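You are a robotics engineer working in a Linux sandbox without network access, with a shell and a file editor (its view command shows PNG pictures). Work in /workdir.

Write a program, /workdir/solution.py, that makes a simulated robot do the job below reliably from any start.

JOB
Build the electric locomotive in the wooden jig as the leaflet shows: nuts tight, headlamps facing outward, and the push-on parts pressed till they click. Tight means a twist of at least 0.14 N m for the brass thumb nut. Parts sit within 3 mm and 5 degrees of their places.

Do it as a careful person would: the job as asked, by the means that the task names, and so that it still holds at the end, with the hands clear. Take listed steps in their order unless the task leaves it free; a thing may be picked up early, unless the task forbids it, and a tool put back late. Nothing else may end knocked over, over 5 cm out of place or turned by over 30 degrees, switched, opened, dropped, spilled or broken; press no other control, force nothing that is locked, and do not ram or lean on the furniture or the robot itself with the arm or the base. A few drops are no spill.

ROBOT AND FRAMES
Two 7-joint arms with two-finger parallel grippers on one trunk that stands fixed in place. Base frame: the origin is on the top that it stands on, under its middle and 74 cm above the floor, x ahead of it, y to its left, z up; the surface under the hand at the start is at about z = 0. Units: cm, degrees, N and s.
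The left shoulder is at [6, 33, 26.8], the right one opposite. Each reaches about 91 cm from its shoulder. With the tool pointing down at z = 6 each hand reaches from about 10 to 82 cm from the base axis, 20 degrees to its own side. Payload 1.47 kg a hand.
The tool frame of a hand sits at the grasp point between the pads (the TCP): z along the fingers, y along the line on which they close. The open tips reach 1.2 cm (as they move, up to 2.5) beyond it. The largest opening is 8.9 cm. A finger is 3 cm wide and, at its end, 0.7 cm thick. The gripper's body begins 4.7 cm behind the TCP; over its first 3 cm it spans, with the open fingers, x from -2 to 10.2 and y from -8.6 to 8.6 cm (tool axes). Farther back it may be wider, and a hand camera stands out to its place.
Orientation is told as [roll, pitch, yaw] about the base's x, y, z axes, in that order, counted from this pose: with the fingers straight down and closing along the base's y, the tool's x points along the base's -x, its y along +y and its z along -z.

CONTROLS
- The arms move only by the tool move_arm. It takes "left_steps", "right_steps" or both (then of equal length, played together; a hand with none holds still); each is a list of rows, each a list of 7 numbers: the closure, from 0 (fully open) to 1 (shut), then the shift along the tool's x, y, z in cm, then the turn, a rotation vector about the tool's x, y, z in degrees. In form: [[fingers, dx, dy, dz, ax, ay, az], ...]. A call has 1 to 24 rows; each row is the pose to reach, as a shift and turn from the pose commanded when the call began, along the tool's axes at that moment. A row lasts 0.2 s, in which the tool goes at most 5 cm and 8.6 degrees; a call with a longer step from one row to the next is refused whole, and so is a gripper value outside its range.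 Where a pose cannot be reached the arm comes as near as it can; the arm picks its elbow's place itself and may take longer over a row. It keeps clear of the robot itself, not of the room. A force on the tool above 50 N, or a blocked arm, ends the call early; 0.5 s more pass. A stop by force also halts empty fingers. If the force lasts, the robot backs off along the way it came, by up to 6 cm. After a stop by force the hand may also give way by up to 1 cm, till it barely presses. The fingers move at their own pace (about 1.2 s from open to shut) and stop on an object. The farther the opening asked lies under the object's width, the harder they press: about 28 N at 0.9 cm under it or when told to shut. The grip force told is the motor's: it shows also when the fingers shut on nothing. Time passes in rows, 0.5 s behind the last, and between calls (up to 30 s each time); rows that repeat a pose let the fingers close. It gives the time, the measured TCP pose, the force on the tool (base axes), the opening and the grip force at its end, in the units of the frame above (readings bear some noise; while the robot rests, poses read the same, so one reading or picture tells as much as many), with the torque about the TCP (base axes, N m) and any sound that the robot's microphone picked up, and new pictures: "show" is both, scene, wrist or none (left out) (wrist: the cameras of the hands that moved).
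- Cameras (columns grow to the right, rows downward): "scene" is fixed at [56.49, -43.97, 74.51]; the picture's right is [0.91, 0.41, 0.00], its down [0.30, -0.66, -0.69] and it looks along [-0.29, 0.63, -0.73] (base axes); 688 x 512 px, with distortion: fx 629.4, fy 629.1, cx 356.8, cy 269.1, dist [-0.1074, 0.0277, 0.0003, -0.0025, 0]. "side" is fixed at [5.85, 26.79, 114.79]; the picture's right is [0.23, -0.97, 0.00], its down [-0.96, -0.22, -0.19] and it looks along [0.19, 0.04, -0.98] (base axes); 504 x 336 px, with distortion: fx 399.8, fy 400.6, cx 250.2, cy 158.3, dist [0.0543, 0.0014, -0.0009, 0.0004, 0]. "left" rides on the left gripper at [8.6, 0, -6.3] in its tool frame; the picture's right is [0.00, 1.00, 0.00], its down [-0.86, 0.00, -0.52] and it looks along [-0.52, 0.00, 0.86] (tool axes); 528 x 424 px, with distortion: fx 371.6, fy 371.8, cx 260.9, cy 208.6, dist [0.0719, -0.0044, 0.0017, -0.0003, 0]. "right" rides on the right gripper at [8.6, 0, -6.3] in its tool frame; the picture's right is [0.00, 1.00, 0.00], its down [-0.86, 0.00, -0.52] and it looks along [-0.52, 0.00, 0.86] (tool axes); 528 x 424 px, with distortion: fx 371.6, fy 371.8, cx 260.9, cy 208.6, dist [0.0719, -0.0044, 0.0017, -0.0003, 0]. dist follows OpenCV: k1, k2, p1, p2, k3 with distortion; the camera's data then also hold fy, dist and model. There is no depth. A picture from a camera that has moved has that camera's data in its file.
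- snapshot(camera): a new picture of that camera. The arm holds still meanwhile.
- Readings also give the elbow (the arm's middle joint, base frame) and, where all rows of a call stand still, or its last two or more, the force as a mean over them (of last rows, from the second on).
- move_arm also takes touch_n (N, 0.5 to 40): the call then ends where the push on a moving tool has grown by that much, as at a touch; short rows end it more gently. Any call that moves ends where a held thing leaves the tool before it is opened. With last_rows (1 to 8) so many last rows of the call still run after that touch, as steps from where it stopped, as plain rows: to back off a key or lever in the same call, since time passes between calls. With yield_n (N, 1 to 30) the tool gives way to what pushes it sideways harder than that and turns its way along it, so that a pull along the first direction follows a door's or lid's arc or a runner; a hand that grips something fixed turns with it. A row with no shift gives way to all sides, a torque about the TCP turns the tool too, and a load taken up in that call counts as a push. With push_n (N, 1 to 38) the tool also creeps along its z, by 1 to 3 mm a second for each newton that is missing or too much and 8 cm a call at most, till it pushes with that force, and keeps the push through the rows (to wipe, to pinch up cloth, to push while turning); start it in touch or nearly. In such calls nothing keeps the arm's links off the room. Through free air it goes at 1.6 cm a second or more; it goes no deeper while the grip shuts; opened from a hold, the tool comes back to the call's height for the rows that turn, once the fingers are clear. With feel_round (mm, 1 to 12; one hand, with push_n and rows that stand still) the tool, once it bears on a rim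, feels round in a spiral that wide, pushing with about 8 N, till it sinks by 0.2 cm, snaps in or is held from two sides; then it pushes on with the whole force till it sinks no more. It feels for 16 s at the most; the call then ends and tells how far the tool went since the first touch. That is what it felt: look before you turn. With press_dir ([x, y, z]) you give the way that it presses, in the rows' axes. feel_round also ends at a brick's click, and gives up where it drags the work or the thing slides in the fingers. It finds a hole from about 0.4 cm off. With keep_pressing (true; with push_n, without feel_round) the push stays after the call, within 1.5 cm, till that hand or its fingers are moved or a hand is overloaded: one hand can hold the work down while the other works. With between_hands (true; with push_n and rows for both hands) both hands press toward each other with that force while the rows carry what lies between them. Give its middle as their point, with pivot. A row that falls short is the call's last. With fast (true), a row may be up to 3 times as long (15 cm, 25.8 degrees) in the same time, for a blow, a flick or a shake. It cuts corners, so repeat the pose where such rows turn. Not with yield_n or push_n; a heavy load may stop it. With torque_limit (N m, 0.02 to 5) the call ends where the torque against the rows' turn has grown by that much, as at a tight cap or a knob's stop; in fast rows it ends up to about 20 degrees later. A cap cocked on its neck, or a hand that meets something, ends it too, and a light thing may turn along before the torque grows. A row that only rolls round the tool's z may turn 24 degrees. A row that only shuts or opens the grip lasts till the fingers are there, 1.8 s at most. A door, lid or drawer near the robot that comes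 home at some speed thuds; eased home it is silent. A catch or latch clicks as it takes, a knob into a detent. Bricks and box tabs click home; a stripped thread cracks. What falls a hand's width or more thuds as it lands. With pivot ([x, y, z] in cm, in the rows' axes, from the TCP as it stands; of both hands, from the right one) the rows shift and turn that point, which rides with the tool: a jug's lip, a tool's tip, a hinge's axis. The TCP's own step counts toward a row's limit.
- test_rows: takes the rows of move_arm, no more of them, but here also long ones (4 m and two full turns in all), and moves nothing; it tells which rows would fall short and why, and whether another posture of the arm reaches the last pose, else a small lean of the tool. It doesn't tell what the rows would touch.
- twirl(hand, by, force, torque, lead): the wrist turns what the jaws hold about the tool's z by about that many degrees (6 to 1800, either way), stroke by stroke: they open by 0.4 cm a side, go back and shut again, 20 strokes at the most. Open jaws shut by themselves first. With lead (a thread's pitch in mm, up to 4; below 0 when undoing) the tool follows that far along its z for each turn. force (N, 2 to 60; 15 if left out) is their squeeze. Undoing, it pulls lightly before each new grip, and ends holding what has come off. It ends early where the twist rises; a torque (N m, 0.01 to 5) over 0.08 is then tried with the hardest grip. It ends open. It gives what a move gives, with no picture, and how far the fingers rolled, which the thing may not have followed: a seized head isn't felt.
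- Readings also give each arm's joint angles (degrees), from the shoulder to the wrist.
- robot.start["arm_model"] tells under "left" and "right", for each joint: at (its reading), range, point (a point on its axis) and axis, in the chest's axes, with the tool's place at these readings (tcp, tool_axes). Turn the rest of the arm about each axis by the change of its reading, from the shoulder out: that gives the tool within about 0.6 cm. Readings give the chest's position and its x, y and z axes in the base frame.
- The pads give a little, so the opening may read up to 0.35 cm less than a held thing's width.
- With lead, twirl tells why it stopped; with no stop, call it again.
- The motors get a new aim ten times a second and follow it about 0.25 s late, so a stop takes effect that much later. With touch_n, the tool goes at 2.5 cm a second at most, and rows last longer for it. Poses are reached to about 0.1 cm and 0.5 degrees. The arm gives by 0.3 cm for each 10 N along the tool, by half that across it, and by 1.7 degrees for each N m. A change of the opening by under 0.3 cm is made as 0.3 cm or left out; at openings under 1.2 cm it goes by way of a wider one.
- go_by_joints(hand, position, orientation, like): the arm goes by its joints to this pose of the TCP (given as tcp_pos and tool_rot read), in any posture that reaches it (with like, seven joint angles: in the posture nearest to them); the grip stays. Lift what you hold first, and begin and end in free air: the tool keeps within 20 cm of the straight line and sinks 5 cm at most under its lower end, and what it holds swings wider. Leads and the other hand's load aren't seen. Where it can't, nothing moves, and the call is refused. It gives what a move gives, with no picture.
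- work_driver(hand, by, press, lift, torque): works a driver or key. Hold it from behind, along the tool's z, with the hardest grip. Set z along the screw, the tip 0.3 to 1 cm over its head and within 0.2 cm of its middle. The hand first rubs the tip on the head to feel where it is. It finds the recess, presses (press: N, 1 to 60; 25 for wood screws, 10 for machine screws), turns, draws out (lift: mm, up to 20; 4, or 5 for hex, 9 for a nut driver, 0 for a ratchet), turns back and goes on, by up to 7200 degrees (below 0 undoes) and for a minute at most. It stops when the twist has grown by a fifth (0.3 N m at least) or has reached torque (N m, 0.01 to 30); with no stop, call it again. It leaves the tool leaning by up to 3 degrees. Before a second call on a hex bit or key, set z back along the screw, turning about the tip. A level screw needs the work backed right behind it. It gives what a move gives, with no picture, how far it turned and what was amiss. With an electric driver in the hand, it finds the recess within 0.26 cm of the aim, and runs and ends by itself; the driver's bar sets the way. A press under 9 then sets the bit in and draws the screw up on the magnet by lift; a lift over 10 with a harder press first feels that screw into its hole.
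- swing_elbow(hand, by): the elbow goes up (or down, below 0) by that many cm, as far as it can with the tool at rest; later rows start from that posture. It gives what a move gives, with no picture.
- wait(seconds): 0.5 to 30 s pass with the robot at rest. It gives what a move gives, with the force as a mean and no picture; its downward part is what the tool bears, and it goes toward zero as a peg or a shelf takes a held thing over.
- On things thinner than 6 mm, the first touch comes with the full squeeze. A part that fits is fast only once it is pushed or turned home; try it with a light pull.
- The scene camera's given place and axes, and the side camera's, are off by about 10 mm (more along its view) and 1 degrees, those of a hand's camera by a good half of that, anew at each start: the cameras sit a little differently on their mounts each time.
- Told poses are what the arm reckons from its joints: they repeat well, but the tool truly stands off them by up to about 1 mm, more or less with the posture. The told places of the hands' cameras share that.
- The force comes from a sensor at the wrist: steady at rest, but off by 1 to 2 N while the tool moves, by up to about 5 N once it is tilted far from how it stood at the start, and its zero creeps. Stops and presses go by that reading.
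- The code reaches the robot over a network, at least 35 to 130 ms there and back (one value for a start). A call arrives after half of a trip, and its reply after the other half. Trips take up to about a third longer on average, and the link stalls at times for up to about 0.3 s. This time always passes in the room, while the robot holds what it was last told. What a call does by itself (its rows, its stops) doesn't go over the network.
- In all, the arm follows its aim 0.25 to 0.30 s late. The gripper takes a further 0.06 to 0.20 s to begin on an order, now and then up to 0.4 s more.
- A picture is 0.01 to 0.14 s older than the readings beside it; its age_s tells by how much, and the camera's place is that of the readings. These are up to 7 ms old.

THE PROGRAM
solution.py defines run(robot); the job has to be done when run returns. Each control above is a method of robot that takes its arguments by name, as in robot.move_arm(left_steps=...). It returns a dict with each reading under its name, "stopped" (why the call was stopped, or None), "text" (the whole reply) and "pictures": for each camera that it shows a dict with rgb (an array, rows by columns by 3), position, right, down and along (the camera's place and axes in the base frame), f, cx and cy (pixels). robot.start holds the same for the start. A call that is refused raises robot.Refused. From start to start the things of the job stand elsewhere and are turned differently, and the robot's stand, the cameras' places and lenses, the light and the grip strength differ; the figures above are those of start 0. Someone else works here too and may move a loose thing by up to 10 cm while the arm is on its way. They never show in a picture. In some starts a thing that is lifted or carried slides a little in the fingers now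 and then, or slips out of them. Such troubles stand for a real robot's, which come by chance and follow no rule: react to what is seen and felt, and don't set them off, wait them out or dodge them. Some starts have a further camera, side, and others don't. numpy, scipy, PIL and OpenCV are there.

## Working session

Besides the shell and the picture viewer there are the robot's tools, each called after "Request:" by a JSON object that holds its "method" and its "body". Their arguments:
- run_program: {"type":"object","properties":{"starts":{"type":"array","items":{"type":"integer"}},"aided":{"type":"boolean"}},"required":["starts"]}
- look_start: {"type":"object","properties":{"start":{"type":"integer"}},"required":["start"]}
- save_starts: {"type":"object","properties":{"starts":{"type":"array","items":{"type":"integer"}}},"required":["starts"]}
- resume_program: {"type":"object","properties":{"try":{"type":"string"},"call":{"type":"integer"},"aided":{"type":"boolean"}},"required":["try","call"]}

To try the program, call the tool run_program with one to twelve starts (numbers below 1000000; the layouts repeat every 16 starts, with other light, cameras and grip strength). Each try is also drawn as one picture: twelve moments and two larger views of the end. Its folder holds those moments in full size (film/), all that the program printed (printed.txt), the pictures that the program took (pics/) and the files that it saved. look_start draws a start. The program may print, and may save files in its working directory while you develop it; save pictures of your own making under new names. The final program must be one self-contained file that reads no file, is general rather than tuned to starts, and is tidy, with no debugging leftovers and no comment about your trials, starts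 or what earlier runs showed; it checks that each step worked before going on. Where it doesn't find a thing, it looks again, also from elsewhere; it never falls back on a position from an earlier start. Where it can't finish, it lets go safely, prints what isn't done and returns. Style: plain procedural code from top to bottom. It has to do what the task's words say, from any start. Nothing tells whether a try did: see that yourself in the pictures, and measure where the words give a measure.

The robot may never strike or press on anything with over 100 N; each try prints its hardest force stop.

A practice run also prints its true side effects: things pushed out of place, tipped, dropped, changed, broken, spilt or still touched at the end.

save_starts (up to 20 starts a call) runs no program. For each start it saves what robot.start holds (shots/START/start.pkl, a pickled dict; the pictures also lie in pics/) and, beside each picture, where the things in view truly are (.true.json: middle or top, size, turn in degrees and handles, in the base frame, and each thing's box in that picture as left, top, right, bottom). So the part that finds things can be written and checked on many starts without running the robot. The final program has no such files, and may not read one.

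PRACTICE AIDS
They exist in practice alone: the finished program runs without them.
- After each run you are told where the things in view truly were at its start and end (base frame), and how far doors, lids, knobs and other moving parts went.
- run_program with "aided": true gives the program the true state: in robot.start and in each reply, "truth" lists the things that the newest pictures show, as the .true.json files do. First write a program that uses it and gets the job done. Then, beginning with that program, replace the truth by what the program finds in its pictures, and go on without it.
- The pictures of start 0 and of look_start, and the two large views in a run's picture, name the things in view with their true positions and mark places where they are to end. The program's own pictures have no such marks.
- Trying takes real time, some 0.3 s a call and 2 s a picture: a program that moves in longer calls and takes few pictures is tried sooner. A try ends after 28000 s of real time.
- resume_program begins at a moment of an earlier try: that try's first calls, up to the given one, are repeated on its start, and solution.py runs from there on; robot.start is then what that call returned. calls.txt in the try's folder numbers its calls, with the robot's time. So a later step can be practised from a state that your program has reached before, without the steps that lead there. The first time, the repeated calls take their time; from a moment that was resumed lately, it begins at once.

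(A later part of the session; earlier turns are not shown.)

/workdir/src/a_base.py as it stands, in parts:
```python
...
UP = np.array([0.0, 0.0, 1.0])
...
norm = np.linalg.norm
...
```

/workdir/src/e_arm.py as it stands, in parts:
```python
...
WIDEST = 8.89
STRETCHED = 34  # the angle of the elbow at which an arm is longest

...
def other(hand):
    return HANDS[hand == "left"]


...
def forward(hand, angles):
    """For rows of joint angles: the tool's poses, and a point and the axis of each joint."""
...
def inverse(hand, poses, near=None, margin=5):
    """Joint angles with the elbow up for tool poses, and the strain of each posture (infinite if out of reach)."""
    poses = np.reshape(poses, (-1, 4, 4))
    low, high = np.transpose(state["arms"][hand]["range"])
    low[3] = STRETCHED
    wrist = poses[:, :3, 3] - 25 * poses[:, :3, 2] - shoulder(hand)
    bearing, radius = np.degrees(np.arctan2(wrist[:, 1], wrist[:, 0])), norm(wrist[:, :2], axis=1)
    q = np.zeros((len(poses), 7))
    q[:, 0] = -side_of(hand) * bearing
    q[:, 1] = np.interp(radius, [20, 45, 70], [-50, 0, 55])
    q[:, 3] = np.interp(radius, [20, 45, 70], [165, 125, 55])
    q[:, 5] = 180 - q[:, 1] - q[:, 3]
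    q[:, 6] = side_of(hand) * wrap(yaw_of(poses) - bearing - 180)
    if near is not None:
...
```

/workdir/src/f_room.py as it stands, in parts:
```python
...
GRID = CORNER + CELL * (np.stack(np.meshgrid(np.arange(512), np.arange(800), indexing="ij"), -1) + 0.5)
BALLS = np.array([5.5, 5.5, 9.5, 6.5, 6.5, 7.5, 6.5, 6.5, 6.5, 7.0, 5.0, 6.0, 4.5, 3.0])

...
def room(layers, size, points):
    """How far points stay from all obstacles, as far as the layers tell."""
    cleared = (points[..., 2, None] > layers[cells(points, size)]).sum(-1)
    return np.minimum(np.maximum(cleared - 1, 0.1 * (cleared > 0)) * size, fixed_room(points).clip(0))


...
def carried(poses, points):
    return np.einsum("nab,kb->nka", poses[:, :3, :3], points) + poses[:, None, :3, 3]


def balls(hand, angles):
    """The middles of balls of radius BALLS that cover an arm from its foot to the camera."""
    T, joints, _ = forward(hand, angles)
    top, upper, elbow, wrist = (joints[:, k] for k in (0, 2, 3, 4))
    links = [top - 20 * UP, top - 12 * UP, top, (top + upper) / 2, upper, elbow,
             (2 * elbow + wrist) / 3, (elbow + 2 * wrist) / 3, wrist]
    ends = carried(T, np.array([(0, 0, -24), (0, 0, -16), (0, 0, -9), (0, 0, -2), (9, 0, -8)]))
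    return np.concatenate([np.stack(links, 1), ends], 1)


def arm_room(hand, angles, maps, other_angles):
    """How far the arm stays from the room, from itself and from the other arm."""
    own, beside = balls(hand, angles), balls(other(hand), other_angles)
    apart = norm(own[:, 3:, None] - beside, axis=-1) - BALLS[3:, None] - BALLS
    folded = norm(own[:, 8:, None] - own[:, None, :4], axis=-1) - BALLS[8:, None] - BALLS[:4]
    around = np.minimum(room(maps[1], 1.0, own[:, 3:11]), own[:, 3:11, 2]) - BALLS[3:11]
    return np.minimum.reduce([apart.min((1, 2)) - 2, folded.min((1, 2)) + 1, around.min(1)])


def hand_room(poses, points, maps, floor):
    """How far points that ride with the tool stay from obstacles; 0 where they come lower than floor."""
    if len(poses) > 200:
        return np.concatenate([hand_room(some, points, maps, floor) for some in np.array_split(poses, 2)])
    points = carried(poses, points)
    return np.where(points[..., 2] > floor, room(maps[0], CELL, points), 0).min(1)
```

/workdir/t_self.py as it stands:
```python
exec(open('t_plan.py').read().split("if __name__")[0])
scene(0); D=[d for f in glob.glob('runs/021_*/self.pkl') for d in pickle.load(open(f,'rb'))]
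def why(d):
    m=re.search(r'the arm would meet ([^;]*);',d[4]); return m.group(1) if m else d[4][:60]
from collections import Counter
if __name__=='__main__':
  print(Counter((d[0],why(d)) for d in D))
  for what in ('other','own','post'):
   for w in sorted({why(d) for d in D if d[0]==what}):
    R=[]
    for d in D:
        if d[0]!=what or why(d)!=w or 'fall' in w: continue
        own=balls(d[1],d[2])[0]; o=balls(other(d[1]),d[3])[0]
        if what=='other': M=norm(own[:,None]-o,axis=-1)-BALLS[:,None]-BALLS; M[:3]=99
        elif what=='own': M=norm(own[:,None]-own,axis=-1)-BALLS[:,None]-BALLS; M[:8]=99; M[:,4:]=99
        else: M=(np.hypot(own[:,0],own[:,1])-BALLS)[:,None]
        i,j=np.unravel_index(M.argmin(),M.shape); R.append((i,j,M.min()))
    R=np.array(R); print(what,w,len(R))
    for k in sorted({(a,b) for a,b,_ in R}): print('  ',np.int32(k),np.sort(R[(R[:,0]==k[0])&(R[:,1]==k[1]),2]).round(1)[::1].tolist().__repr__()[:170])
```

```bash
cd /workdir && python - <<'E'
def sub(path, old, new, n=1):
    s=open(path).read(); assert s.count(old)>=1,(path,old); open(path,'w').write(s.replace(old,new) if n==0 else s.replace(old,new,n))
f='src/f_room.py'
sub(f,'BALLS = np.array([5.5, 5.5, 9.5, 6.5, 6.5, 7.5, 6.5, 6.5, 6.5, 7.0, 5.0, 6.0, 4.5, 3.0])','BALLS = np.array([7.2, 7.0, 8.2, 6.2, 6.2, 6.5, 6.5, 7.5, 6.5, 6.5, 6.5, 7.0, 5.0, 5.6, 3.5, 2.5, 3.0, 3.0])')
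s=open(f).read(); a=s.index('def balls'); b=s.index('def hand_room')
s=s[:a]+'''def balls(hand, angles):
    """The middles of balls of radius BALLS that cover an arm from its foot to the camera and the knuckles."""
    T, joints, axes = forward(hand, angles)
    top, upper, elbow, wrist = (joints[:, k] for k in (0, 2, 3, 4))
    links = [top - 18 * UP, top - 10 * UP, top, top + 8 * axes[:, 1], top - 8 * axes[:, 1], (top + upper) / 2, upper, elbow,
             (2 * elbow + wrist) / 3, (elbow + 2 * wrist) / 3, wrist]
    ends = carried(T, np.array([(0, 0, -24), (0, 0, -16), (0, 0, -9), (0, 0, -2), (9, 0, -8), (0, 6, -5), (0, -6, -5)]))
    return np.concatenate([np.stack(links, 1), ends], 1)


def arm_room(hand, angles, maps, other_angles):
    """How far the arm stays from the room, from itself and from the other arm."""
    own, beside = balls(hand, angles), balls(other(hand), other_angles)
    apart = norm(own[:, 5:, None] - beside, axis=-1) - BALLS[5:, None] - BALLS
    folded = norm(own[:, 11:, None] - own[:, None, :3], axis=-1) - BALLS[11:, None] - BALLS[:3]
    around = np.minimum(room(maps[1], 1.0, own[:, 5:13]), own[:, 5:13, 2]) - BALLS[5:13]
    return np.minimum.reduce([apart.min((1, 2)) - 2, folded.min((1, 2)) - 1, around.min(1)])


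'''+s[b:]
open(f,'w').write(s)
E
cat > t.py <<'E'
exec(open('t_self.py').read().split("if __name__=='__main__':\n  print(Counter")[0])
def m(d):
    own, beside = balls(d[1], d[2]), balls(other(d[1]), d[3])
    return (norm(own[:, 5:, None] - beside, axis=-1) - BALLS[5:, None] - BALLS).min()-2,(norm(own[:, 11:, None] - own[:, None, :3], axis=-1) - BALLS[11:, None] - BALLS[:3]).min()-1
print(np.percentile([m(d)[0] for d in D if d[0]=='other'],[0,25,50,75,95,100]))
print(np.percentile([m(d)[1] for d in D if d[0]=='own' and d[2][3]<179.5],[0,25,50,75,95,100]))
L=[-65,-29,0,98,0,111,0]
print(m((0,'right',[69,15,6,91,-2,73,-8],L)),m((0,'right',[65,33,10,90,-7,58,21],L)),m((0,'right',[57,21,22,114,-5,44,125],[-31,-29,-1,98,0,111,1])),m((0,'right',[5,-27,-7,171,11,71,16],L)))
E
python t.py; for s in 16 17 18 19 20 21 22 23; do grep -B1 -A1 "refused" runs/019_start$s/log.txt | grep -v "TROUBLE\|^--" | awk '{print}' | sed 's/.*\(go_by_joints\|move_arm\) \([lr]\).*tcp \(\[[^]]*\]\).*q \(\[[^]]*\]\).*/\2 \3 \4/' | cut -c1-90 | head -4 | tr '\n' '|'; echo $s; done
```

```text
[-3.91 -3.3  -2.82 -2.4  -1.94  0.  ]
[-3.52 -2.33 -2.12 -1.88 -1.2  -0.43]
(np.float64(-0.9856266429580645), np.float64(41.58955948436838)) (np.float64(-1.6231702179835557), np.float64(45.31285531797697)) (np.float64(-2.831534179611306), np.float64(36.86095091120421)) (np.float64(38.64978587689784), np.float64(0.06590627417334272))
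r [50.06, 3.26, 30.7] [33, 4, 2, 105, 19, 54, -32]|r [46.54, 9.6, 28.32] [36, 7, 6, 107, 20, 48, -35]|r [15.53, 0.65, 22.01] [70, -23, 3, 141, 1, 62, -1]|r [16.82, 4.54, 23.87] [70, -15, 4, 131, 1, 64, -2]|16
r [38.39, 3.84, 14.05] [27, 20, 2, 115, 51, 71, -133]|r [35.59, 4.16, 13.02] [33, 22, 0, 111, 43, 75, -98]|17
l [22.96, 12.77, 12.05] [94, 26, -38, 119, 1, 99, 162]|l [22.47, 10.23, 10.54] [87, 24, -31, 119, 3, 94, 131]|18
r [44.49, -0.82, 25.33] [30, 4, 9, 108, 3, 66, 80]|r [41.07, 4.27, 22.81] [34, 7, 12, 110, 3, 62, 88]|19
l [60.35, 22.29, 19.01] [22, 4, -13, 133, 128, 23, -140]|l [57.29, 26.2, 14.15] [22, 5, -12, 135, 110, 13, -119]|r [20.67, -30.69, 18.16] [2, -71, 2, 170, 4, 85, 29]|r [20.55, -30.29, 16.6] [3, -64, 1, 170, 5, 82, 28]|20
l [12.46, 42.44, 14.07] [-53, -28, -1, 160, -1, 88, -1]|l [13.05, 43.2, 15.46] [-53, -35, -1, 161, -1, 88, 0]|[401 t=657 cpu=100]   view 66 left search F [0.0, -0.1, 0.2]|l [10.82, 44.91, 32.17] [-39, -78, -4, 150, -13, 105, 48]|21
l [59.3, 23.5, 16.13] [33, 6, -19, 143, 16, -9, -10]|l [61.07, 25.23, 14.46] [4, 10, 6, 136, 18, 2, -26]|22
23
```

```bash
cd /workdir && python - <<'E'
def sub(path, old, new, n=1):
    s=open(path).read(); assert s.count(old)>=1,(path,old); open(path,'w').write(s.replace(old,new) if n==0 else s.replace(old,new,n))
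sub('src/e_arm.py','''    low[3] = STRETCHED
''','''    low[[3, 5]] = STRAIGHT
''')
sub('src/e_arm.py','STRETCHED = 34  # the angle of the elbow at which an arm is longest','STRAIGHT = (34, 0)  # the angles at which the elbow and the wrist are straight')
E
grep -h "took nut\|grip nut" runs/019_start{16,23,18}/log.txt | cut -c1-120 | awk 'NR<=14 || (NR>30 && NR<44)'; grep -n "took nut\|grip nut" -B2 runs/019_start23/log.txt | grep view | head -8
```

```text
[404 t=649 cpu=95] took nut 0.65 [-0.01  0.01  0.  ] [ 0. -0. -0.] w 2.2
[410 t=660 cpu=95] grip nut 0.62 [-0.37  0.01  0.34] [ 0.    1.53 -0.  ] w 2.2
[417 t=672 cpu=95] grip nut 0.6 [-0.38  0.01  0.34] [-0.    2.12 -0.  ] w 2.2
[430 t=695 cpu=97] took nut 0.53 [0.04 0.01 0.  ] [0. 0. 0.] w 2.2
[436 t=703 cpu=97] grip nut 0.59 [-0.41  0.01  0.37] [ 0.   1.3 -0. ] w 2.2
[443 t=711 cpu=98] grip nut 0.67 [-0.42  0.01  0.37] [-0.    1.71 -0.  ] w 2.2
[458 t=735 cpu=99] took nut 0.57 [-0.02  0.03  0.  ] [ 0. -0. -0.] w 2.2
[464 t=742 cpu=100] grip nut 0.58 [-0.37  0.01  0.34] [ 0.    1.35 -0.  ] w 2.2
[471 t=750 cpu=100] grip nut 0.7 [-0.38  0.01  0.34] [ 0.01  2.16 -0.  ] w 2.2
[484 t=776 cpu=101] took nut 0.57 [-0.   -0.03 -0.  ] [ 0.  0. -0.] w 2.2
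[490 t=786 cpu=102] grip nut 0.59 [-0.38 -0.01  0.34] [-0.01  1.98 -0.  ] w 2.2
[497 t=798 cpu=102] grip nut 0.7 [-0.39 -0.    0.34] [-0.02  2.67 -0.  ] w 2.2
[512 t=823 cpu=104] took nut 0.65 [-0.01  0.03  0.  ] [ 0. -0.  0.] w 2.2
[518 t=834 cpu=105] grip nut 0.61 [-0.36  0.01  0.34] [ 0.    1.24 -0.  ] w 2.2
[674 t=1091 cpu=127] took nut 0.59 [-0.   -0.04  0.  ] [ 0. -0.  0.] w 2.17
[680 t=1098 cpu=128] grip nut 0.59 [0. 0. 0.] [ 0.   -0.17  0.  ] w 2.17
[684 t=1103 cpu=128] grip nut 0.57 [-0.01  0.    0.  ] [0.01 0.17 0.  ] w 2.17
[707 t=1292 cpu=134] took nut 0.67 [0.04 0.05 0.  ] [-0.02 -0.    0.  ] w 2.2
[711 t=1296 cpu=134] grip nut 0.57 [0.01 0.01 0.  ] [-0.   -0.21  0.  ] w 2.2
[724 t=1319 cpu=138] took nut 0.65 [0.01 0.03 0.  ] [ 0. -0. -0.] w 2.2
[728 t=1322 cpu=139] grip nut 0.53 [-0.36  0.02  0.35] [ 0.    1.43 -0.  ] w 2.2
[307 t=510 cpu=92] took nut 0.58 [-0.02 -0.09  0.  ] [ 0. -0.  0.] w 2.2
[312 t=516 cpu=92] grip nut 0.55 [ 0.01 -0.01  0.  ] [ 0.   -0.25  0.  ] w 2.16
[316 t=521 cpu=93] grip nut 0.55 [-0.36 -0.01  0.34] [-0.    2.04 -0.  ] w 2.16
[322 t=528 cpu=93] grip nut 0.62 [-0.36 -0.01  0.34] [-0.01  2.22 -0.  ] w 2.16
[337 t=553 cpu=95] took nut 0.54 [-0.02  0.01  0.  ] [-0. -0. -0.] w 2.2
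[342 t=560 cpu=96] grip nut 0.55 [-0.34  0.01  0.34] [-0.01  2.28  0.  ] w 2.2
363-[307 t=510 cpu=92]   view 52 right take F [1.3, 0.1, 0.7]
368-[312 t=516 cpu=92]   view 53 right check_grip F [1.7, 0.0, -0.1]
374-[316 t=521 cpu=93]   view 54 right check_grip F [1.5, 0.1, 0.2]
381-[322 t=528 cpu=93]   view 55 right check_grip F [1.4, 0.1, 0.2]
397-[337 t=553 cpu=95]   view 57 right take F [1.5, -0.5, 0.7]
402-[342 t=560 cpu=96]   view 58 right check_grip F [1.3, 0.0, 0.3]
409-[348 t=569 cpu=96]   view 59 right check_grip F [1.3, 0.0, 0.1]
423-[361 t=594 cpu=98]   view 61 right take F [1.2, -0.4, 0.4]
```

```bash
cd /workdir && cat show.py; cat src/c_parts.py
```

```text
exec(open('dev.py').read())
def use(v):
    state.update(mount=v['mount'],zoom=v['zoom'],wood=v['wood']); state['told mount']=v['told mount']
def items_of(v):
    it=list(v['things'])
    if v['held']: it.append((v['held'][0],v['tool']@v['held'][1]))
    return it
if __name__=='__main__':
    V=load_views(sys.argv[1]); V={v['number']:v for v in V}; ims=[]; half=int(os.environ.get('HALF',212)); N=int(os.environ.get('N',480))
    for a in sys.argv[2:]:
        raw=a.endswith('r'); v=V[int(a.rstrip('r'))]; use(v)
        c=(264,212) if half>=212 else project(v,apply(v['tool'],[(0,0,float(os.environ.get('Z',2.5)))]))[0]
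        it=[(k,T) for k,T in items_of(v) if inside(v,project(v,apply(T,MODELS[k]['edge']))).any()]
        im=overlay(v,it,N=N,centre=c,half=half,raw=raw); cv2.putText(im,a,(5,20),0,.6,(255,255,0),2); ims.append(im)
    sheet(ims,min(len(ims),int(os.environ.get('COLS',3))))

# ---------------------------------------------------------------- the parts
# Each stands upright on z = 0 with x along the locomotive; bonnet, coupling and lamp face +x.

def shape_finger():
    pad = arc(1.13, -0.45, 0.34, 0, 90, 4) + arc(-1.13, -0.45, 0.34, 90, 180, 4) + [(-1.46, -3.6), (1.46, -3.6)]
    plate = arc(1.13, -0.37, 0.44, 0, 90, 4) + arc(-1.13, -0.37, 0.44, 90, 180, 4) + [(-1.56, -4.0), (1.56, -4.0)]
    return (bar("y", pad, 0, 0.22, "black") + bar("y", plate, 0.22, 0.71, "black")
            + box(-0.85, 0.85, 0.71, 1.34, -5.0, -1.15, "black"))


def shape_leaflet():
    return bar("y", [(0, 0), (18.3, 0), (18.3, 26.3), (14.0, 26.3)], -21.0, 21.0, "paper")


def shape_jig():
    cheek = [(1.25, 2.6), (1.88, 2.6), (1.88, 3.75), (1.55, 3.75), (1.25, 3.15)]
    stop = [(8.45, 2.6), (9.08, 2.6), (9.08, 3.75), (8.75, 3.75), (8.45, 3.15)]
    return (box(-11.5, 11.5, -3.8, 3.8, 0, 1.2, "beech")
            + mirrored("x", box(6.2, 9.08, -1.88, 1.88, 1.2, 2.6, "beech") + bar("y", stop, -1.18, 1.18, "beech"))
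            + mirrored("xy", bar("x", cheek, 6.2, 8.22, "beech") + rod("z", 10.4, 2.7, 0.38, 1.25, 1.25, "steel")))


def shape_chassis():
    inner = [(1.4, 0.75), (3.36, 0.75), (3.36, 2.15), (3.1, 2.8), (1.4, 2.8)]
    outer = [(3.84, 0.75), (5.0, 0.75), (5.0, 2.8), (4.1, 2.8), (3.84, 2.15)]
    return (box(-5.0, 5.0, -0.9, 0.9, 0, 0.3, "grey") + box(-2.2, 2.2, -0.9, 0.9, 0.3, 1.2, "grey")
            + mirrored("y", box(-5.0, 5.0, 0.9, 1.2, 0, 0.75, "grey") + box(-1.4, 1.4, 0.9, 1.2, 0.75, 1.52, "grey"))
            + mirrored("xy", bar("y", inner, 0.9, 1.2, "grey") + bar("y", outer, 0.9, 1.2, "grey"))
            + mirrored("x", box(5.0, 8.4, -1.2, 1.2, 0, 2.8, "grey") + box(2.2, 2.4, -0.9, 0.9, 0.3, 1.92, "grey")
                       + pin(6.4, 0, 0.25, 2.8, 5.5, "steel")))


def shape_wheelset():
    wheel = (rod("y", 0, 1.45, 1.45, 1.44, 1.52, "steel") + rod("y", 0, 1.45, 1.3, 1.52, 1.9, "steel")
             + rod("y", 0, 1.45, 1.12, 1.9, 1.9, "red") + rod("y", 0, 1.45, 0.78, 1.44, 1.25, "black", 0.3))
    return (mirrored("y", wheel) + rod("y", 0, 1.45, 0.2, -1.25, 1.25, "steel")
            + rod("y", 0, 1.45, 0.78, -0.25, 0.25, "brass"))


def shape_motor():
    can = [(0.85, 0.3), (0.85, 1.7), (0.6, 2.0), (-0.6, 2.0), (-0.85, 1.7), (-0.85, 0.3), (-0.6, 0), (0.6, 0)]
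    end = (bar("x", can, 1.71, 1.99, "black") + rod("x", 0, 1.0, 0.1, 1.99, 2.9, "steel")
           + rod("x", 0, 1.0, 0.38, 2.9, 4.5, "brass"))
    return bar("x", can, -1.71, 1.71, "steel") + mirrored("x", end) + box(-0.9, 0.9, -0.35, 0.35, 2.0, 2.0, "brass")


def shape_footplate():
    end = (box(2.42, 10.0, -2.9, 2.9, 1.3, 1.6, "black") + rod("z", 6.4, 0, 0.31, 1.6, 1.6, "dark")
           + bar("y", [(3.3, 1.6), (3.66, 1.6), (3.5, 2.11), (3.41, 2.11)], -1.91, 1.91, "black")
           + bar("y", [(8.52, 1.6), (8.85, 1.6), (8.66, 2.11), (8.55, 2.11)], -1.91, 1.91, "black")
           + box(9.7, 10.0, -2.9, 2.9, 0, 1.3, "red") + box(10.0, 11.3, -0.6, 0.6, 0.15, 0.48, "black")
           + pin(10.75, 0, 0.18, 0.48, 1.4, "steel"))
    side = (box(-2.42, 2.42, 1.01, 2.9, 1.3, 1.6, "black") + box(-9.7, 9.7, 2.7, 2.9, 0.7, 1.3, "black")
            + pin(0, 1.55, 0.18, 1.6, 2.25, "brass")
            + bar("x", [(2.2, 1.6), (2.53, 1.6), (2.41, 2.11), (2.3, 2.11)], -2.6, 2.6, "black"))
    buffer = rod("x", 2.05, 0.62, 0.17, 10.0, 10.55, "black") + rod("x", 2.05, 0.62, 0.41, 10.55, 10.74, "black")
    return mirrored("x", end) + mirrored("y", side) + mirrored("xy", buffer)


def shape_disc():
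    return rod("z", 0, 0, 1.7, 0, 1.4, "grey") + rod("z", 0, 0, 0.28, 1.4, 1.4, "dark")


def shape_nut():
    return rod("z", 0, 0, 1.1, 0, 1.1, "brass") + rod("z", 0, 0, 0.28, 1.1, 1.1, "dark")


def shape_board():
    pads = box(0.65, 0.85, 1.4, 1.82, 1.0, 1.0, "steel") + box(0.95, 1.15, 1.4, 1.82, 1.0, 1.0, "steel")
    end = box(-1.3, 1.3, 1.05, 2.05, 0, 0.86, "black") + box(-0.4, 0.4, 1.29, 1.86, 1.0, 1.0, "black")
    return (box(-1.3, 1.3, -2.05, 2.05, 0.86, 1.0, "green") + mirrored("y", end) + mirrored("xy", pads)
            + pin(0, 0, 0.2, 1.0, 1.7, "brass"))


def shape_speaker():
    return (rod("z", 0, 0, 0.8, 0, 0.9, "steel") + rod("z", 0, 0, 1.1, 0.9, 1.4, "black")
            + rod("z", 0, 0, 1.1, 1.4, 1.4, "steel") + rod("z", 0, 0, 0.94, 1.4, 1.4, "black"))


def shape_cab():
    def windows(axis, face, spans):
        return sum((bar(axis, rectangle(a, b, 3.5, 4.67), face, face, "dark") for a, b in spans), [])
    side = (box(-2.95, 2.95, 2.55, 2.8, 0, 2.72, "red") + box(-2.95, 2.95, 2.55, 2.8, 2.72, 5.2, "cream")
            + windows("y", 2.8, [(-2.5, -1.04), (-0.73, 0.73), (1.04, 2.5)]))
    end = (box(2.7, 2.95, -2.55, 2.55, 0, 2.72, "red") + box(2.7, 2.95, -2.55, 2.55, 2.72, 5.2, "cream")
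           + windows("x", 2.95, [(-2.14, -0.25), (0.25, 2.14)]))
    return mirrored("y", side) + mirrored("x", end)


def shape_bonnet():
    shell = [(-2.2, 0), (2.2, 0)] + arc(1.5, 2.5, 0.7, 0, 90, 5) + arc(-1.5, 2.5, 0.7, 90, 180, 5)
    return (bar("x", shell, -3.1, 3.1, "red") + pin(2.0, 0, 0.2, 3.2, 3.9, "brass")
            + bar("x", rectangle(-1.2, 1.2, 0.8, 2.6), 3.1, 3.1, "dark")
            + mirrored("y", bar("y", rectangle(-3.05, 3.05, 0.45, 0.75), 2.2, 2.2, "cream")))


def shape_coupling():
    return (box(-0.6, 0.6, -0.6, 0.6, 0, 1.5, "iron") + rod("z", 0, 0, 0.22, 1.5, 1.5, "dark")
            + box(0.6, 1.8, -0.19, 0.19, 0, 0.4, "iron") + box(1.43, 1.8, -0.19, 0.19, 0.4, 1.0, "iron")
            + box(1.15, 1.43, -0.19, 0.19, 0.7, 1.0, "iron"))


def shape_roof():
    vault = [(-2.9, 0.6), (2.9, 0.6), (2.9, 1.0), (2.1, 1.25), (0.9, 1.4), (-0.9, 1.4), (-2.1, 1.25), (-2.9, 1.0)]
    return (box(-2.65, 2.65, -2.5, 2.5, 0, 0.6, "grey") + bar("x", vault, -3.3, 3.3, "grey")
            + box(-2.0, 2.0, -1.4, 1.4, 1.2, 2.1, "grey") + mirrored("x", pin(1.1, 0, 0.2, 2.1, 2.7, "steel")))


def shape_pantograph():
    base = [(1.2, 0), (1.2, 0.76), (1.06, 0.9), (-1.06, 0.9), (-1.2, 0.76), (-1.2, 0)]
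    arms = (wire((0.76, 1.0, 0.9), (2.17, 0.91, 1.56), "steel") + wire((2.17, 0.91, 1.56), (0, 0.59, 2.52), "steel")
            + wire((0.2, 1.39, 2.6), (0.2, 1.79, 2.32), "red"))
    end = wire((0.2, -1.39, 2.6), (0.2, 1.39, 2.6), "red") + wire((2.17, -0.91, 1.56), (2.17, 0.91, 1.56), "steel")
    return (bar("x", base, -1.9, 1.9, "red") + mirrored("x", end + rod("z", 1.1, 0, 0.21, 0.9, 0.9, "dark"))
            + mirrored("xy", arms))


def shape_lamp():
    return (box(-0.58, 0.58, -0.58, 0.58, 0, 0.82, "black") + rod("x", 0, 1.4, 0.6, -0.44, 0.6, "black")
            + rod("x", 0, 1.4, 0.6, -0.44, -0.8, "black", 0.5) + rod("x", 0, 1.4, 0.65, 0.6, 0.7, "brass")
            + rod("x", 0, 1.4, 0.51, 0.7, 0.7, "cream") + rod("z", 0, 0, 0.22, -0.001, -0.001, "dark"))


# Lowest and highest brightness, yellowness and redness of each paint, against the table's wood.
PAINTS = dict(black=(-9, -0.25, -0.5, 0.25, -0.13, 0.1), iron=(-1.6, 0.15, -0.5, 0.15, -0.13, 0.06),
              grey=(-1.1, 9, -0.5, -0.06, -0.13, 0.05), steel=(-1.0, 9, -0.5, 0.15, -0.11, 0.07),
              brass=(-0.8, 9, 0.08, 9, -0.3, 0.06), red=(-9, 0.3, -9, 9, 0.06, 9), green=(-9, 0.3, -9, 9, -9, -0.15),
              cream=(-1.2, 9, -0.22, 0.15, -0.1, 0.15), dark=(-9, -0.1, -9, 9, -9, 9),
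              beech=(-0.8, 0.4, -0.1, 0.25, 0.028, 0.2), paper=(-1.0, 9, -0.5, -0.08, -0.12, 0.06))
MODELS = {name[6:]: build_model(make(), 0.5 if name == "shape_leaflet" else 0.15)
          for name, make in list(globals().items()) if name.startswith("shape_")}


def middle(kind, T):
    return apply(T, (MODELS[kind]["low"] + MODELS[kind]["high"]) / 2)


def extent(kind):
    return MODELS[kind]["high"] - MODELS[kind]["low"]
```

```bash
cd /workdir && wc -l src/*.py && ls && ls runs | tail -20
```

```text
    72 src/a_base.py
   135 src/b_solid.py
   140 src/c_parts.py
   213 src/d_fit.py
   131 src/e_arm.py
   114 src/f_room.py
   149 src/g_move.py
   105 src/h_map.py
   231 src/i_find.py
   103 src/j_survey.py
   193 src/k_plan.py
   163 src/l_handle.py
   203 src/m_seat.py
   137 src/n_job.py
    87 src/z_log.py
  2176 total
build.py
cam.py
ck
ck.py
db.pkl
dev.py
fit5.pkl
fit5b.pkl
fit5c.pkl
fitdim.py
lg.sh
lib0.py
o0
o1
old
paints.pkl
pics
r0.pkl
r1.pkl
r2.pkl
rect.py
runs
shots
show.py
solution.py
src
start0
t.py
t2.py
t_mock.py
t_plan.py
t_rec.py
t_self.py
v
x_a.py
x_b.py
x_c.py
x_survey.py
014_start12
015_start12
016_start12
017_start12
018_start12
019_start16
019_start17
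019_start18
019_start19
019_start20
019_start21
019_start22
019_start23
020_start0
021_start0
021_start10
021_start12
021_start14
021_start2
021_start9
```

```bash
cd /workdir && cat src/a_base.py src/b_solid.py src/c_parts.py
```

```text
"""Builds the model locomotive of the leaflet in its wooden jig.

The hand cameras map the table and are calibrated on the jig. Every part is then located by fitting a
geometric model to the pictures, picked up, checked in the hand, put on by feel and checked in its seat.
Units are cm, degrees and N. A pose is a 4 x 4 matrix.
"""
from functools import cache

import cv2
import numpy as np
from scipy.optimize import minimize
from scipy.spatial.transform import Rotation

HANDS = ("left", "right")
DOWN = np.diag([-1.0, 1.0, -1.0])
UP = np.array([0.0, 0.0, 1.0])
inv = np.linalg.inv
norm = np.linalg.norm
state = {}


# ---------------------------------------------------------------- poses

def pose(position=(0, 0, 0), turn=(0, 0, 0)):
    """A pose from a position and a rotation vector."""
    T = np.eye(4)
    T[:3, :3] = Rotation.from_rotvec(turn, degrees=True).as_matrix()
    T[:3, 3] = position
    return T


def flat(x, y, z=0.0, yaw=0.0):
    return pose((x, y, z), (0, 0, yaw))


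def raised(T, height):
    return flat(0, 0, height) @ T


def tool(position, yaw, tilt=0.0):
    """A hand pose with the fingers down; a positive tilt leans the wrist away from the camera."""
    T = flat(*position, yaw) @ pose(turn=(0, tilt, 0))
    T[:3, :3] = T[:3, :3] @ DOWN
    return T


def apply(T, points):
    return np.asarray(points) @ T[:3, :3].T + T[:3, 3]


def gap(A, B):
    """Shift and rotation vector from pose A to pose B, in the axes of A."""
    D = inv(A) @ B
    return np.r_[D[:3, 3], Rotation.from_matrix(D[:3, :3]).as_rotvec(degrees=True)]


def yaw_of(T):
    """The turn about the vertical of a hand or of an upright part."""
    return np.degrees(np.arctan2(-T[..., 0, 1], T[..., 1, 1]))


def lean_of(T):
    return np.degrees(np.arccos(np.clip(T[2, 2], -1, 1)))


def wrap(angle, period=360):
    return (angle + period / 2) % period - period / 2


def unit(v):
    return v / (norm(v, axis=-1, keepdims=True) + 1e-12)


# ---------------------------------------------------------------- solid models

def bar(axis, outline, start, end, paint, taper=1.0):
    """A convex solid: an outline in the two other axes, drawn out along one. With no length it is a mark."""
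    outline = np.array(outline, float)
    top = outline.mean(0) + (outline - outline.mean(0)) * taper
    k = "xyz".index(axis)
    mark = start == end
    start -= 0.004 * np.sign(end) * mark
    return [(np.insert(outline, k, start, axis=1), np.insert(top, k, end, axis=1), paint, mark)]


def rectangle(u0, u1, v0, v1):
    return [(u0, v0), (u1, v0), (u1, v1), (u0, v1)]


def box(x0, x1, y0, y1, z0, z1, paint):
    return bar("z", rectangle(x0, x1, y0, y1), z0, z1, paint)


def arc(u, v, radius, first, last, count):
    a = np.radians(np.linspace(first, last, count))
    return list(zip(u + radius * np.cos(a), v + radius * np.sin(a)))


def rod(axis, u, v, radius, start, end, paint, taper=1.0):
    sides = 28 if radius > 0.545 else 14
    return bar(axis, arc(u, v, radius, 0, 360, sides + 1)[:-1], start, end, paint, taper)


def pin(x, y, radius, foot, top, paint):
    return rod("z", x, y, radius, foot, top - 0.15, paint) + rod("z", x, y, radius, top - 0.15, top, paint, 0.6)


def wire(start, end, paint):
    along = unit(np.subtract(end, start))
    side = unit(np.cross(along, UP))
    ring = np.array(arc(0, 0, 0.06, 0, 315, 8)) @ np.array([side, np.cross(along, side)])
    return [(ring + start, ring + end, paint, False)]


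def mirrored(axes, solids):
    for axis in axes:
        flip = np.where(np.arange(3) == "xyz".index(axis), -1, 1)
        solids = solids + [(low * flip, high * flip, paint, mark) for low, high, paint, mark in solids]
    return solids


def depths(model, points):
    """How far each point lies outside each solid of a model (below 0 inside)."""
    return np.maximum.reduceat(points @ model["normals"].T - model["levels"], model["firsts"], axis=1)


def build_model(solids, spacing=0.15):
    """Face planes, points along the edges and points on the surface of a set of convex solids."""
    normals, levels, firsts, edges, skin = [], [], [], [], []
    for number, (low, high, paint, mark) in enumerate(solids):
        n = len(low)
        middle = (low + high).mean(0) / 2
        faces = [np.array([low[i], low[(i + 1) % n], high[(i + 1) % n], high[i]]) for i in range(n)] + [low, high]
        centres = np.array([face.mean(0) for face in faces])
        areas = np.array([np.cross(face, np.roll(face, -1, 0)).sum(0) / 2 for face in faces])
        out = unit(areas) * np.sign(((centres - middle) * areas).sum(1, keepdims=True))
        firsts.append(len(normals))
        normals += list(out)
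        levels += list((out * centres).sum(1))
        lines = [(high[i], high[(i + 1) % n], i, n + 1) for i in range(n)]
        if not mark:
            lines += [(low[i], low[(i + 1) % n], i, n) for i in range(n)]
            lines += [(low[i], high[i], i, (i - 1) % n) for i in range(n)]
        for a, b, f, g in lines:
            count = int(np.ceil(norm(b - a) / spacing))
            along = unit(b - a)
            inward = [unit(centres[k] - a - along * ((centres[k] - a) @ along)) for k in (f, g)]
            facts = np.r_[along, out[n + 1 if mark else f], out[g], inward[0], inward[1], number, norm(b - a) / count]
            edges += [np.r_[a + (b - a) * (k + 0.5) / count, facts] for k in range(count)]
        for k in [n + 1] if mark else range(n + 2):
            face = faces[k]
            count = max(1, int(norm(areas[k]) / (1.5 * spacing) ** 2))
            fans = np.cumsum(norm(np.cross(face - centres[k], np.roll(face, -1, 0) - centres[k]), axis=1))
            u, v = (np.arange(count) + 0.5) / count, (np.arange(count) * 0.618 + 0.45) % 1
            i = np.searchsorted(fans, u * fans[-1])
            w = ((u * fans[-1] - np.r_[0, fans][i]) / np.diff(np.r_[0, fans])[i])[:, None]
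            rim = face[i] * (1 - w) + face[(i + 1) % len(face)] * w
            points = centres[k] + (rim - centres[k]) * np.sqrt(v)[:, None]
            skin.append(np.c_[points, np.tile(np.r_[out[k], number, norm(areas[k]) / count], (count, 1))])
    corners = [np.vstack(solid[:2]) for solid in solids]
    model = dict(normals=np.array(normals), levels=np.array(levels), firsts=np.array(firsts), corners=corners,
                 paints=np.array([solid[2] for solid in solids]), marks=np.array([solid[3] for solid in solids]),
                 low=np.vstack(corners).min(0), high=np.vstack(corners).max(0))
    edges, skin = np.array(edges), np.vstack(skin)
    owner = edges[:, 18].astype(int)
    others = (np.arange(len(solids)) != owner[:, None]) & ~model["marks"]
    alike = model["paints"] == model["paints"][owner][:, None]
    real, bare = model["marks"][owner], []
    for out, inward in ((edges[:, 6:9], edges[:, 12:15]), (edges[:, 9:12], edges[:, 15:18])):
        def within(rise, run):
            return (depths(model, edges[:, :3] + 0.012 * out * rise + 0.03 * inward * run) < 0) & others
        bare.append(~within(1, 1).any(1))
        real = real | bare[-1] & ((~(within(-1, -1) & alike).any(1)) | within(1, -1).any(1))
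    sharp = ((edges[:, 6:9] * edges[:, 9:12]).sum(1) < 0.85) | model["marks"][owner]
    edges[~bare[0], 6:9], edges[~bare[1], 9:12] = edges[~bare[0], 9:12], edges[~bare[1], 6:9]
    edges = edges[real]
    model.update(edge=edges[:, :3], along=edges[:, 3:6], side_a=edges[:, 6:9], side_b=edges[:, 9:12],
                 owner=owner[real], length=edges[:, 19], sharp=sharp[real])
    owner = skin[:, 6].astype(int)
    covering = np.where(model["marks"], np.arange(len(solids)) > owner[:, None], np.arange(len(solids)) != owner[:, None])
    under = depths(model, skin[:, :3] + 0.003 * skin[:, 3:6]) < np.where(model["marks"], 0.02, 0)
    skin = skin[~(under & covering).any(1)]
    model.update(skin=skin[:, :3], facing=skin[:, 3:6], skin_owner=skin[:, 6].astype(int), area=skin[:, 7])
    model["limits"] = np.float32([PAINTS[paint] for paint in model["paints"]])[model["skin_owner"]]
    return model


def hidden(model, points, eye, owner=None):
    """Which points a model hides from an eye, all in the model's axes."""
    ray = eye - points
    start = points + 0.03 * unit(ray)
    with np.errstate(divide="ignore", invalid="ignore"):
        a, b = (model["low"] - start) / ray, (model["high"] - start) / ray
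    near = np.minimum(a, b).max(1).clip(0) < np.maximum(a, b).min(1).clip(None, 1)
    normals, levels = model["normals"].astype(np.float32), model["levels"].astype(np.float32)
    here = start[near].astype(np.float32) @ normals.T - levels
    there = normals @ eye.astype(np.float32) - levels
    with np.errstate(divide="ignore", invalid="ignore"):
        cross = here / (here - there)
    enter = np.maximum.reduceat(np.where(here > 0, np.where(there > 0, 2, cross), 0), model["firsts"], axis=1)
    leave = np.minimum.reduceat(np.where((here <= 0) & (there > 0), cross, 1), model["firsts"], axis=1)
    hit = (enter < leave) & ~model["marks"]
    if owner is not None:
        hit[np.arange(len(hit)), owner[near]] = False
    near[near] = hit.any(1)
    return near


# ---------------------------------------------------------------- the parts
# Each stands upright on z = 0 with x along the locomotive; bonnet, coupling and lamp face +x.

def shape_finger():
    pad = arc(1.13, -0.45, 0.34, 0, 90, 4) + arc(-1.13, -0.45, 0.34, 90, 180, 4) + [(-1.46, -3.6), (1.46, -3.6)]
    plate = arc(1.13, -0.37, 0.44, 0, 90, 4) + arc(-1.13, -0.37, 0.44, 90, 180, 4) + [(-1.56, -4.0), (1.56, -4.0)]
    return (bar("y", pad, 0, 0.22, "black") + bar("y", plate, 0.22, 0.71, "black")
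            + box(-0.85, 0.85, 0.71, 1.34, -5.0, -1.15, "black"))


def shape_leaflet():
    return bar("y", [(0, 0), (18.3, 0), (18.3, 26.3), (14.0, 26.3)], -21.0, 21.0, "paper")


def shape_jig():
    cheek = [(1.25, 2.6), (1.88, 2.6), (1.88, 3.75), (1.55, 3.75), (1.25, 3.15)]
    stop = [(8.45, 2.6), (9.08, 2.6), (9.08, 3.75), (8.75, 3.75), (8.45, 3.15)]
    return (box(-11.5, 11.5, -3.8, 3.8, 0, 1.2, "beech")
            + mirrored("x", box(6.2, 9.08, -1.88, 1.88, 1.2, 2.6, "beech") + bar("y", stop, -1.18, 1.18, "beech"))
            + mirrored("xy", bar("x", cheek, 6.2, 8.22, "beech") + rod("z", 10.4, 2.7, 0.38, 1.25, 1.25, "steel")))


def shape_chassis():
    inner = [(1.4, 0.75), (3.36, 0.75), (3.36, 2.15), (3.1, 2.8), (1.4, 2.8)]
    outer = [(3.84, 0.75), (5.0, 0.75), (5.0, 2.8), (4.1, 2.8), (3.84, 2.15)]
    return (box(-5.0, 5.0, -0.9, 0.9, 0, 0.3, "grey") + box(-2.2, 2.2, -0.9, 0.9, 0.3, 1.2, "grey")
            + mirrored("y", box(-5.0, 5.0, 0.9, 1.2, 0, 0.75, "grey") + box(-1.4, 1.4, 0.9, 1.2, 0.75, 1.52, "grey"))
            + mirrored("xy", bar("y", inner, 0.9, 1.2, "grey") + bar("y", outer, 0.9, 1.2, "grey"))
            + mirrored("x", box(5.0, 8.4, -1.2, 1.2, 0, 2.8, "grey") + box(2.2, 2.4, -0.9, 0.9, 0.3, 1.92, "grey")
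                       + pin(6.4, 0, 0.25, 2.8, 5.5, "steel")))


def shape_wheelset():
    wheel = (rod("y", 0, 1.45, 1.45, 1.44, 1.52, "steel") + rod("y", 0, 1.45, 1.3, 1.52, 1.9, "steel")
             + rod("y", 0, 1.45, 1.12, 1.9, 1.9, "red") + rod("y", 0, 1.45, 0.78, 1.44, 1.25, "black", 0.3))
    return (mirrored("y", wheel) + rod("y", 0, 1.45, 0.2, -1.25, 1.25, "steel")
            + rod("y", 0, 1.45, 0.78, -0.25, 0.25, "brass"))


def shape_motor():
    can = [(0.85, 0.3), (0.85, 1.7), (0.6, 2.0), (-0.6, 2.0), (-0.85, 1.7), (-0.85, 0.3), (-0.6, 0), (0.6, 0)]
    end = (bar("x", can, 1.71, 1.99, "black") + rod("x", 0, 1.0, 0.1, 1.99, 2.9, "steel")
           + rod("x", 0, 1.0, 0.38, 2.9, 4.5, "brass"))
    return bar("x", can, -1.71, 1.71, "steel") + mirrored("x", end) + box(-0.9, 0.9, -0.35, 0.35, 2.0, 2.0, "brass")


def shape_footplate():
    end = (box(2.42, 10.0, -2.9, 2.9, 1.3, 1.6, "black") + rod("z", 6.4, 0, 0.31, 1.6, 1.6, "dark")
           + bar("y", [(3.3, 1.6), (3.66, 1.6), (3.5, 2.11), (3.41, 2.11)], -1.91, 1.91, "black")
           + bar("y", [(8.52, 1.6), (8.85, 1.6), (8.66, 2.11), (8.55, 2.11)], -1.91, 1.91, "black")
           + box(9.7, 10.0, -2.9, 2.9, 0, 1.3, "red") + box(10.0, 11.3, -0.6, 0.6, 0.15, 0.48, "black")
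           + pin(10.75, 0, 0.18, 0.48, 1.4, "steel"))
    side = (box(-2.42, 2.42, 1.01, 2.9, 1.3, 1.6, "black") + box(-9.7, 9.7, 2.7, 2.9, 0.7, 1.3, "black")
            + pin(0, 1.55, 0.18, 1.6, 2.25, "brass")
            + bar("x", [(2.2, 1.6), (2.53, 1.6), (2.41, 2.11), (2.3, 2.11)], -2.6, 2.6, "black"))
    buffer = rod("x", 2.05, 0.62, 0.17, 10.0, 10.55, "black") + rod("x", 2.05, 0.62, 0.41, 10.55, 10.74, "black")
    return mirrored("x", end) + mirrored("y", side) + mirrored("xy", buffer)


def shape_disc():
    return rod("z", 0, 0, 1.7, 0, 1.4, "grey") + rod("z", 0, 0, 0.28, 1.4, 1.4, "dark")


def shape_nut():
    return rod("z", 0, 0, 1.1, 0, 1.1, "brass") + rod("z", 0, 0, 0.28, 1.1, 1.1, "dark")


def shape_board():
    pads = box(0.65, 0.85, 1.4, 1.82, 1.0, 1.0, "steel") + box(0.95, 1.15, 1.4, 1.82, 1.0, 1.0, "steel")
    end = box(-1.3, 1.3, 1.05, 2.05, 0, 0.86, "black") + box(-0.4, 0.4, 1.29, 1.86, 1.0, 1.0, "black")
    return (box(-1.3, 1.3, -2.05, 2.05, 0.86, 1.0, "green") + mirrored("y", end) + mirrored("xy", pads)
            + pin(0, 0, 0.2, 1.0, 1.7, "brass"))


def shape_speaker():
    return (rod("z", 0, 0, 0.8, 0, 0.9, "steel") + rod("z", 0, 0, 1.1, 0.9, 1.4, "black")
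            + rod("z", 0, 0, 1.1, 1.4, 1.4, "steel") + rod("z", 0, 0, 0.94, 1.4, 1.4, "black"))


def shape_cab():
    def windows(axis, face, spans):
        return sum((bar(axis, rectangle(a, b, 3.5, 4.67), face, face, "dark") for a, b in spans), [])
    side = (box(-2.95, 2.95, 2.55, 2.8, 0, 2.72, "red") + box(-2.95, 2.95, 2.55, 2.8, 2.72, 5.2, "cream")
            + windows("y", 2.8, [(-2.5, -1.04), (-0.73, 0.73), (1.04, 2.5)]))
    end = (box(2.7, 2.95, -2.55, 2.55, 0, 2.72, "red") + box(2.7, 2.95, -2.55, 2.55, 2.72, 5.2, "cream")
           + windows("x", 2.95, [(-2.14, -0.25), (0.25, 2.14)]))
    return mirrored("y", side) + mirrored("x", end)


def shape_bonnet():
    shell = [(-2.2, 0), (2.2, 0)] + arc(1.5, 2.5, 0.7, 0, 90, 5) + arc(-1.5, 2.5, 0.7, 90, 180, 5)
    return (bar("x", shell, -3.1, 3.1, "red") + pin(2.0, 0, 0.2, 3.2, 3.9, "brass")
            + bar("x", rectangle(-1.2, 1.2, 0.8, 2.6), 3.1, 3.1, "dark")
            + mirrored("y", bar("y", rectangle(-3.05, 3.05, 0.45, 0.75), 2.2, 2.2, "cream")))


def shape_coupling():
    return (box(-0.6, 0.6, -0.6, 0.6, 0, 1.5, "iron") + rod("z", 0, 0, 0.22, 1.5, 1.5, "dark")
            + box(0.6, 1.8, -0.19, 0.19, 0, 0.4, "iron") + box(1.43, 1.8, -0.19, 0.19, 0.4, 1.0, "iron")
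            + box(1.15, 1.43, -0.19, 0.19, 0.7, 1.0, "iron"))


def shape_roof():
    vault = [(-2.9, 0.6), (2.9, 0.6), (2.9, 1.0), (2.1, 1.25), (0.9, 1.4), (-0.9, 1.4), (-2.1, 1.25), (-2.9, 1.0)]
    return (box(-2.65, 2.65, -2.5, 2.5, 0, 0.6, "grey") + bar("x", vault, -3.3, 3.3, "grey")
            + box(-2.0, 2.0, -1.4, 1.4, 1.2, 2.1, "grey") + mirrored("x", pin(1.1, 0, 0.2, 2.1, 2.7, "steel")))


def shape_pantograph():
    base = [(1.2, 0), (1.2, 0.76), (1.06, 0.9), (-1.06, 0.9), (-1.2, 0.76), (-1.2, 0)]
    arms = (wire((0.76, 1.0, 0.9), (2.17, 0.91, 1.56), "steel") + wire((2.17, 0.91, 1.56), (0, 0.59, 2.52), "steel")
            + wire((0.2, 1.39, 2.6), (0.2, 1.79, 2.32), "red"))
    end = wire((0.2, -1.39, 2.6), (0.2, 1.39, 2.6), "red") + wire((2.17, -0.91, 1.56), (2.17, 0.91, 1.56), "steel")
    return (bar("x", base, -1.9, 1.9, "red") + mirrored("x", end + rod("z", 1.1, 0, 0.21, 0.9, 0.9, "dark"))
            + mirrored("xy", arms))


def shape_lamp():
    return (box(-0.58, 0.58, -0.58, 0.58, 0, 0.82, "black") + rod("x", 0, 1.4, 0.6, -0.44, 0.6, "black")
            + rod("x", 0, 1.4, 0.6, -0.44, -0.8, "black", 0.5) + rod("x", 0, 1.4, 0.65, 0.6, 0.7, "brass")
            + rod("x", 0, 1.4, 0.51, 0.7, 0.7, "cream") + rod("z", 0, 0, 0.22, -0.001, -0.001, "dark"))


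# Lowest and highest brightness, yellowness and redness of each paint, against the table's wood.
PAINTS = dict(black=(-9, -0.25, -0.5, 0.25, -0.13, 0.1), iron=(-1.6, 0.15, -0.5, 0.15, -0.13, 0.06),
              grey=(-1.1, 9, -0.5, -0.06, -0.13, 0.05), steel=(-1.0, 9, -0.5, 0.15, -0.11, 0.07),
              brass=(-0.8, 9, 0.08, 9, -0.3, 0.06), red=(-9, 0.3, -9, 9, 0.06, 9), green=(-9, 0.3, -9, 9, -9, -0.15),
              cream=(-1.2, 9, -0.22, 0.15, -0.1, 0.15), dark=(-9, -0.1, -9, 9, -9, 9),
              beech=(-0.8, 0.4, -0.1, 0.25, 0.028, 0.2), paper=(-1.0, 9, -0.5, -0.08, -0.12, 0.06))
MODELS = {name[6:]: build_model(make(), 0.5 if name == "shape_leaflet" else 0.15)
          for name, make in list(globals().items()) if name.startswith("shape_")}


def middle(kind, T):
    return apply(T, (MODELS[kind]["low"] + MODELS[kind]["high"]) / 2)


def extent(kind):
    return MODELS[kind]["high"] - MODELS[kind]["low"]
```

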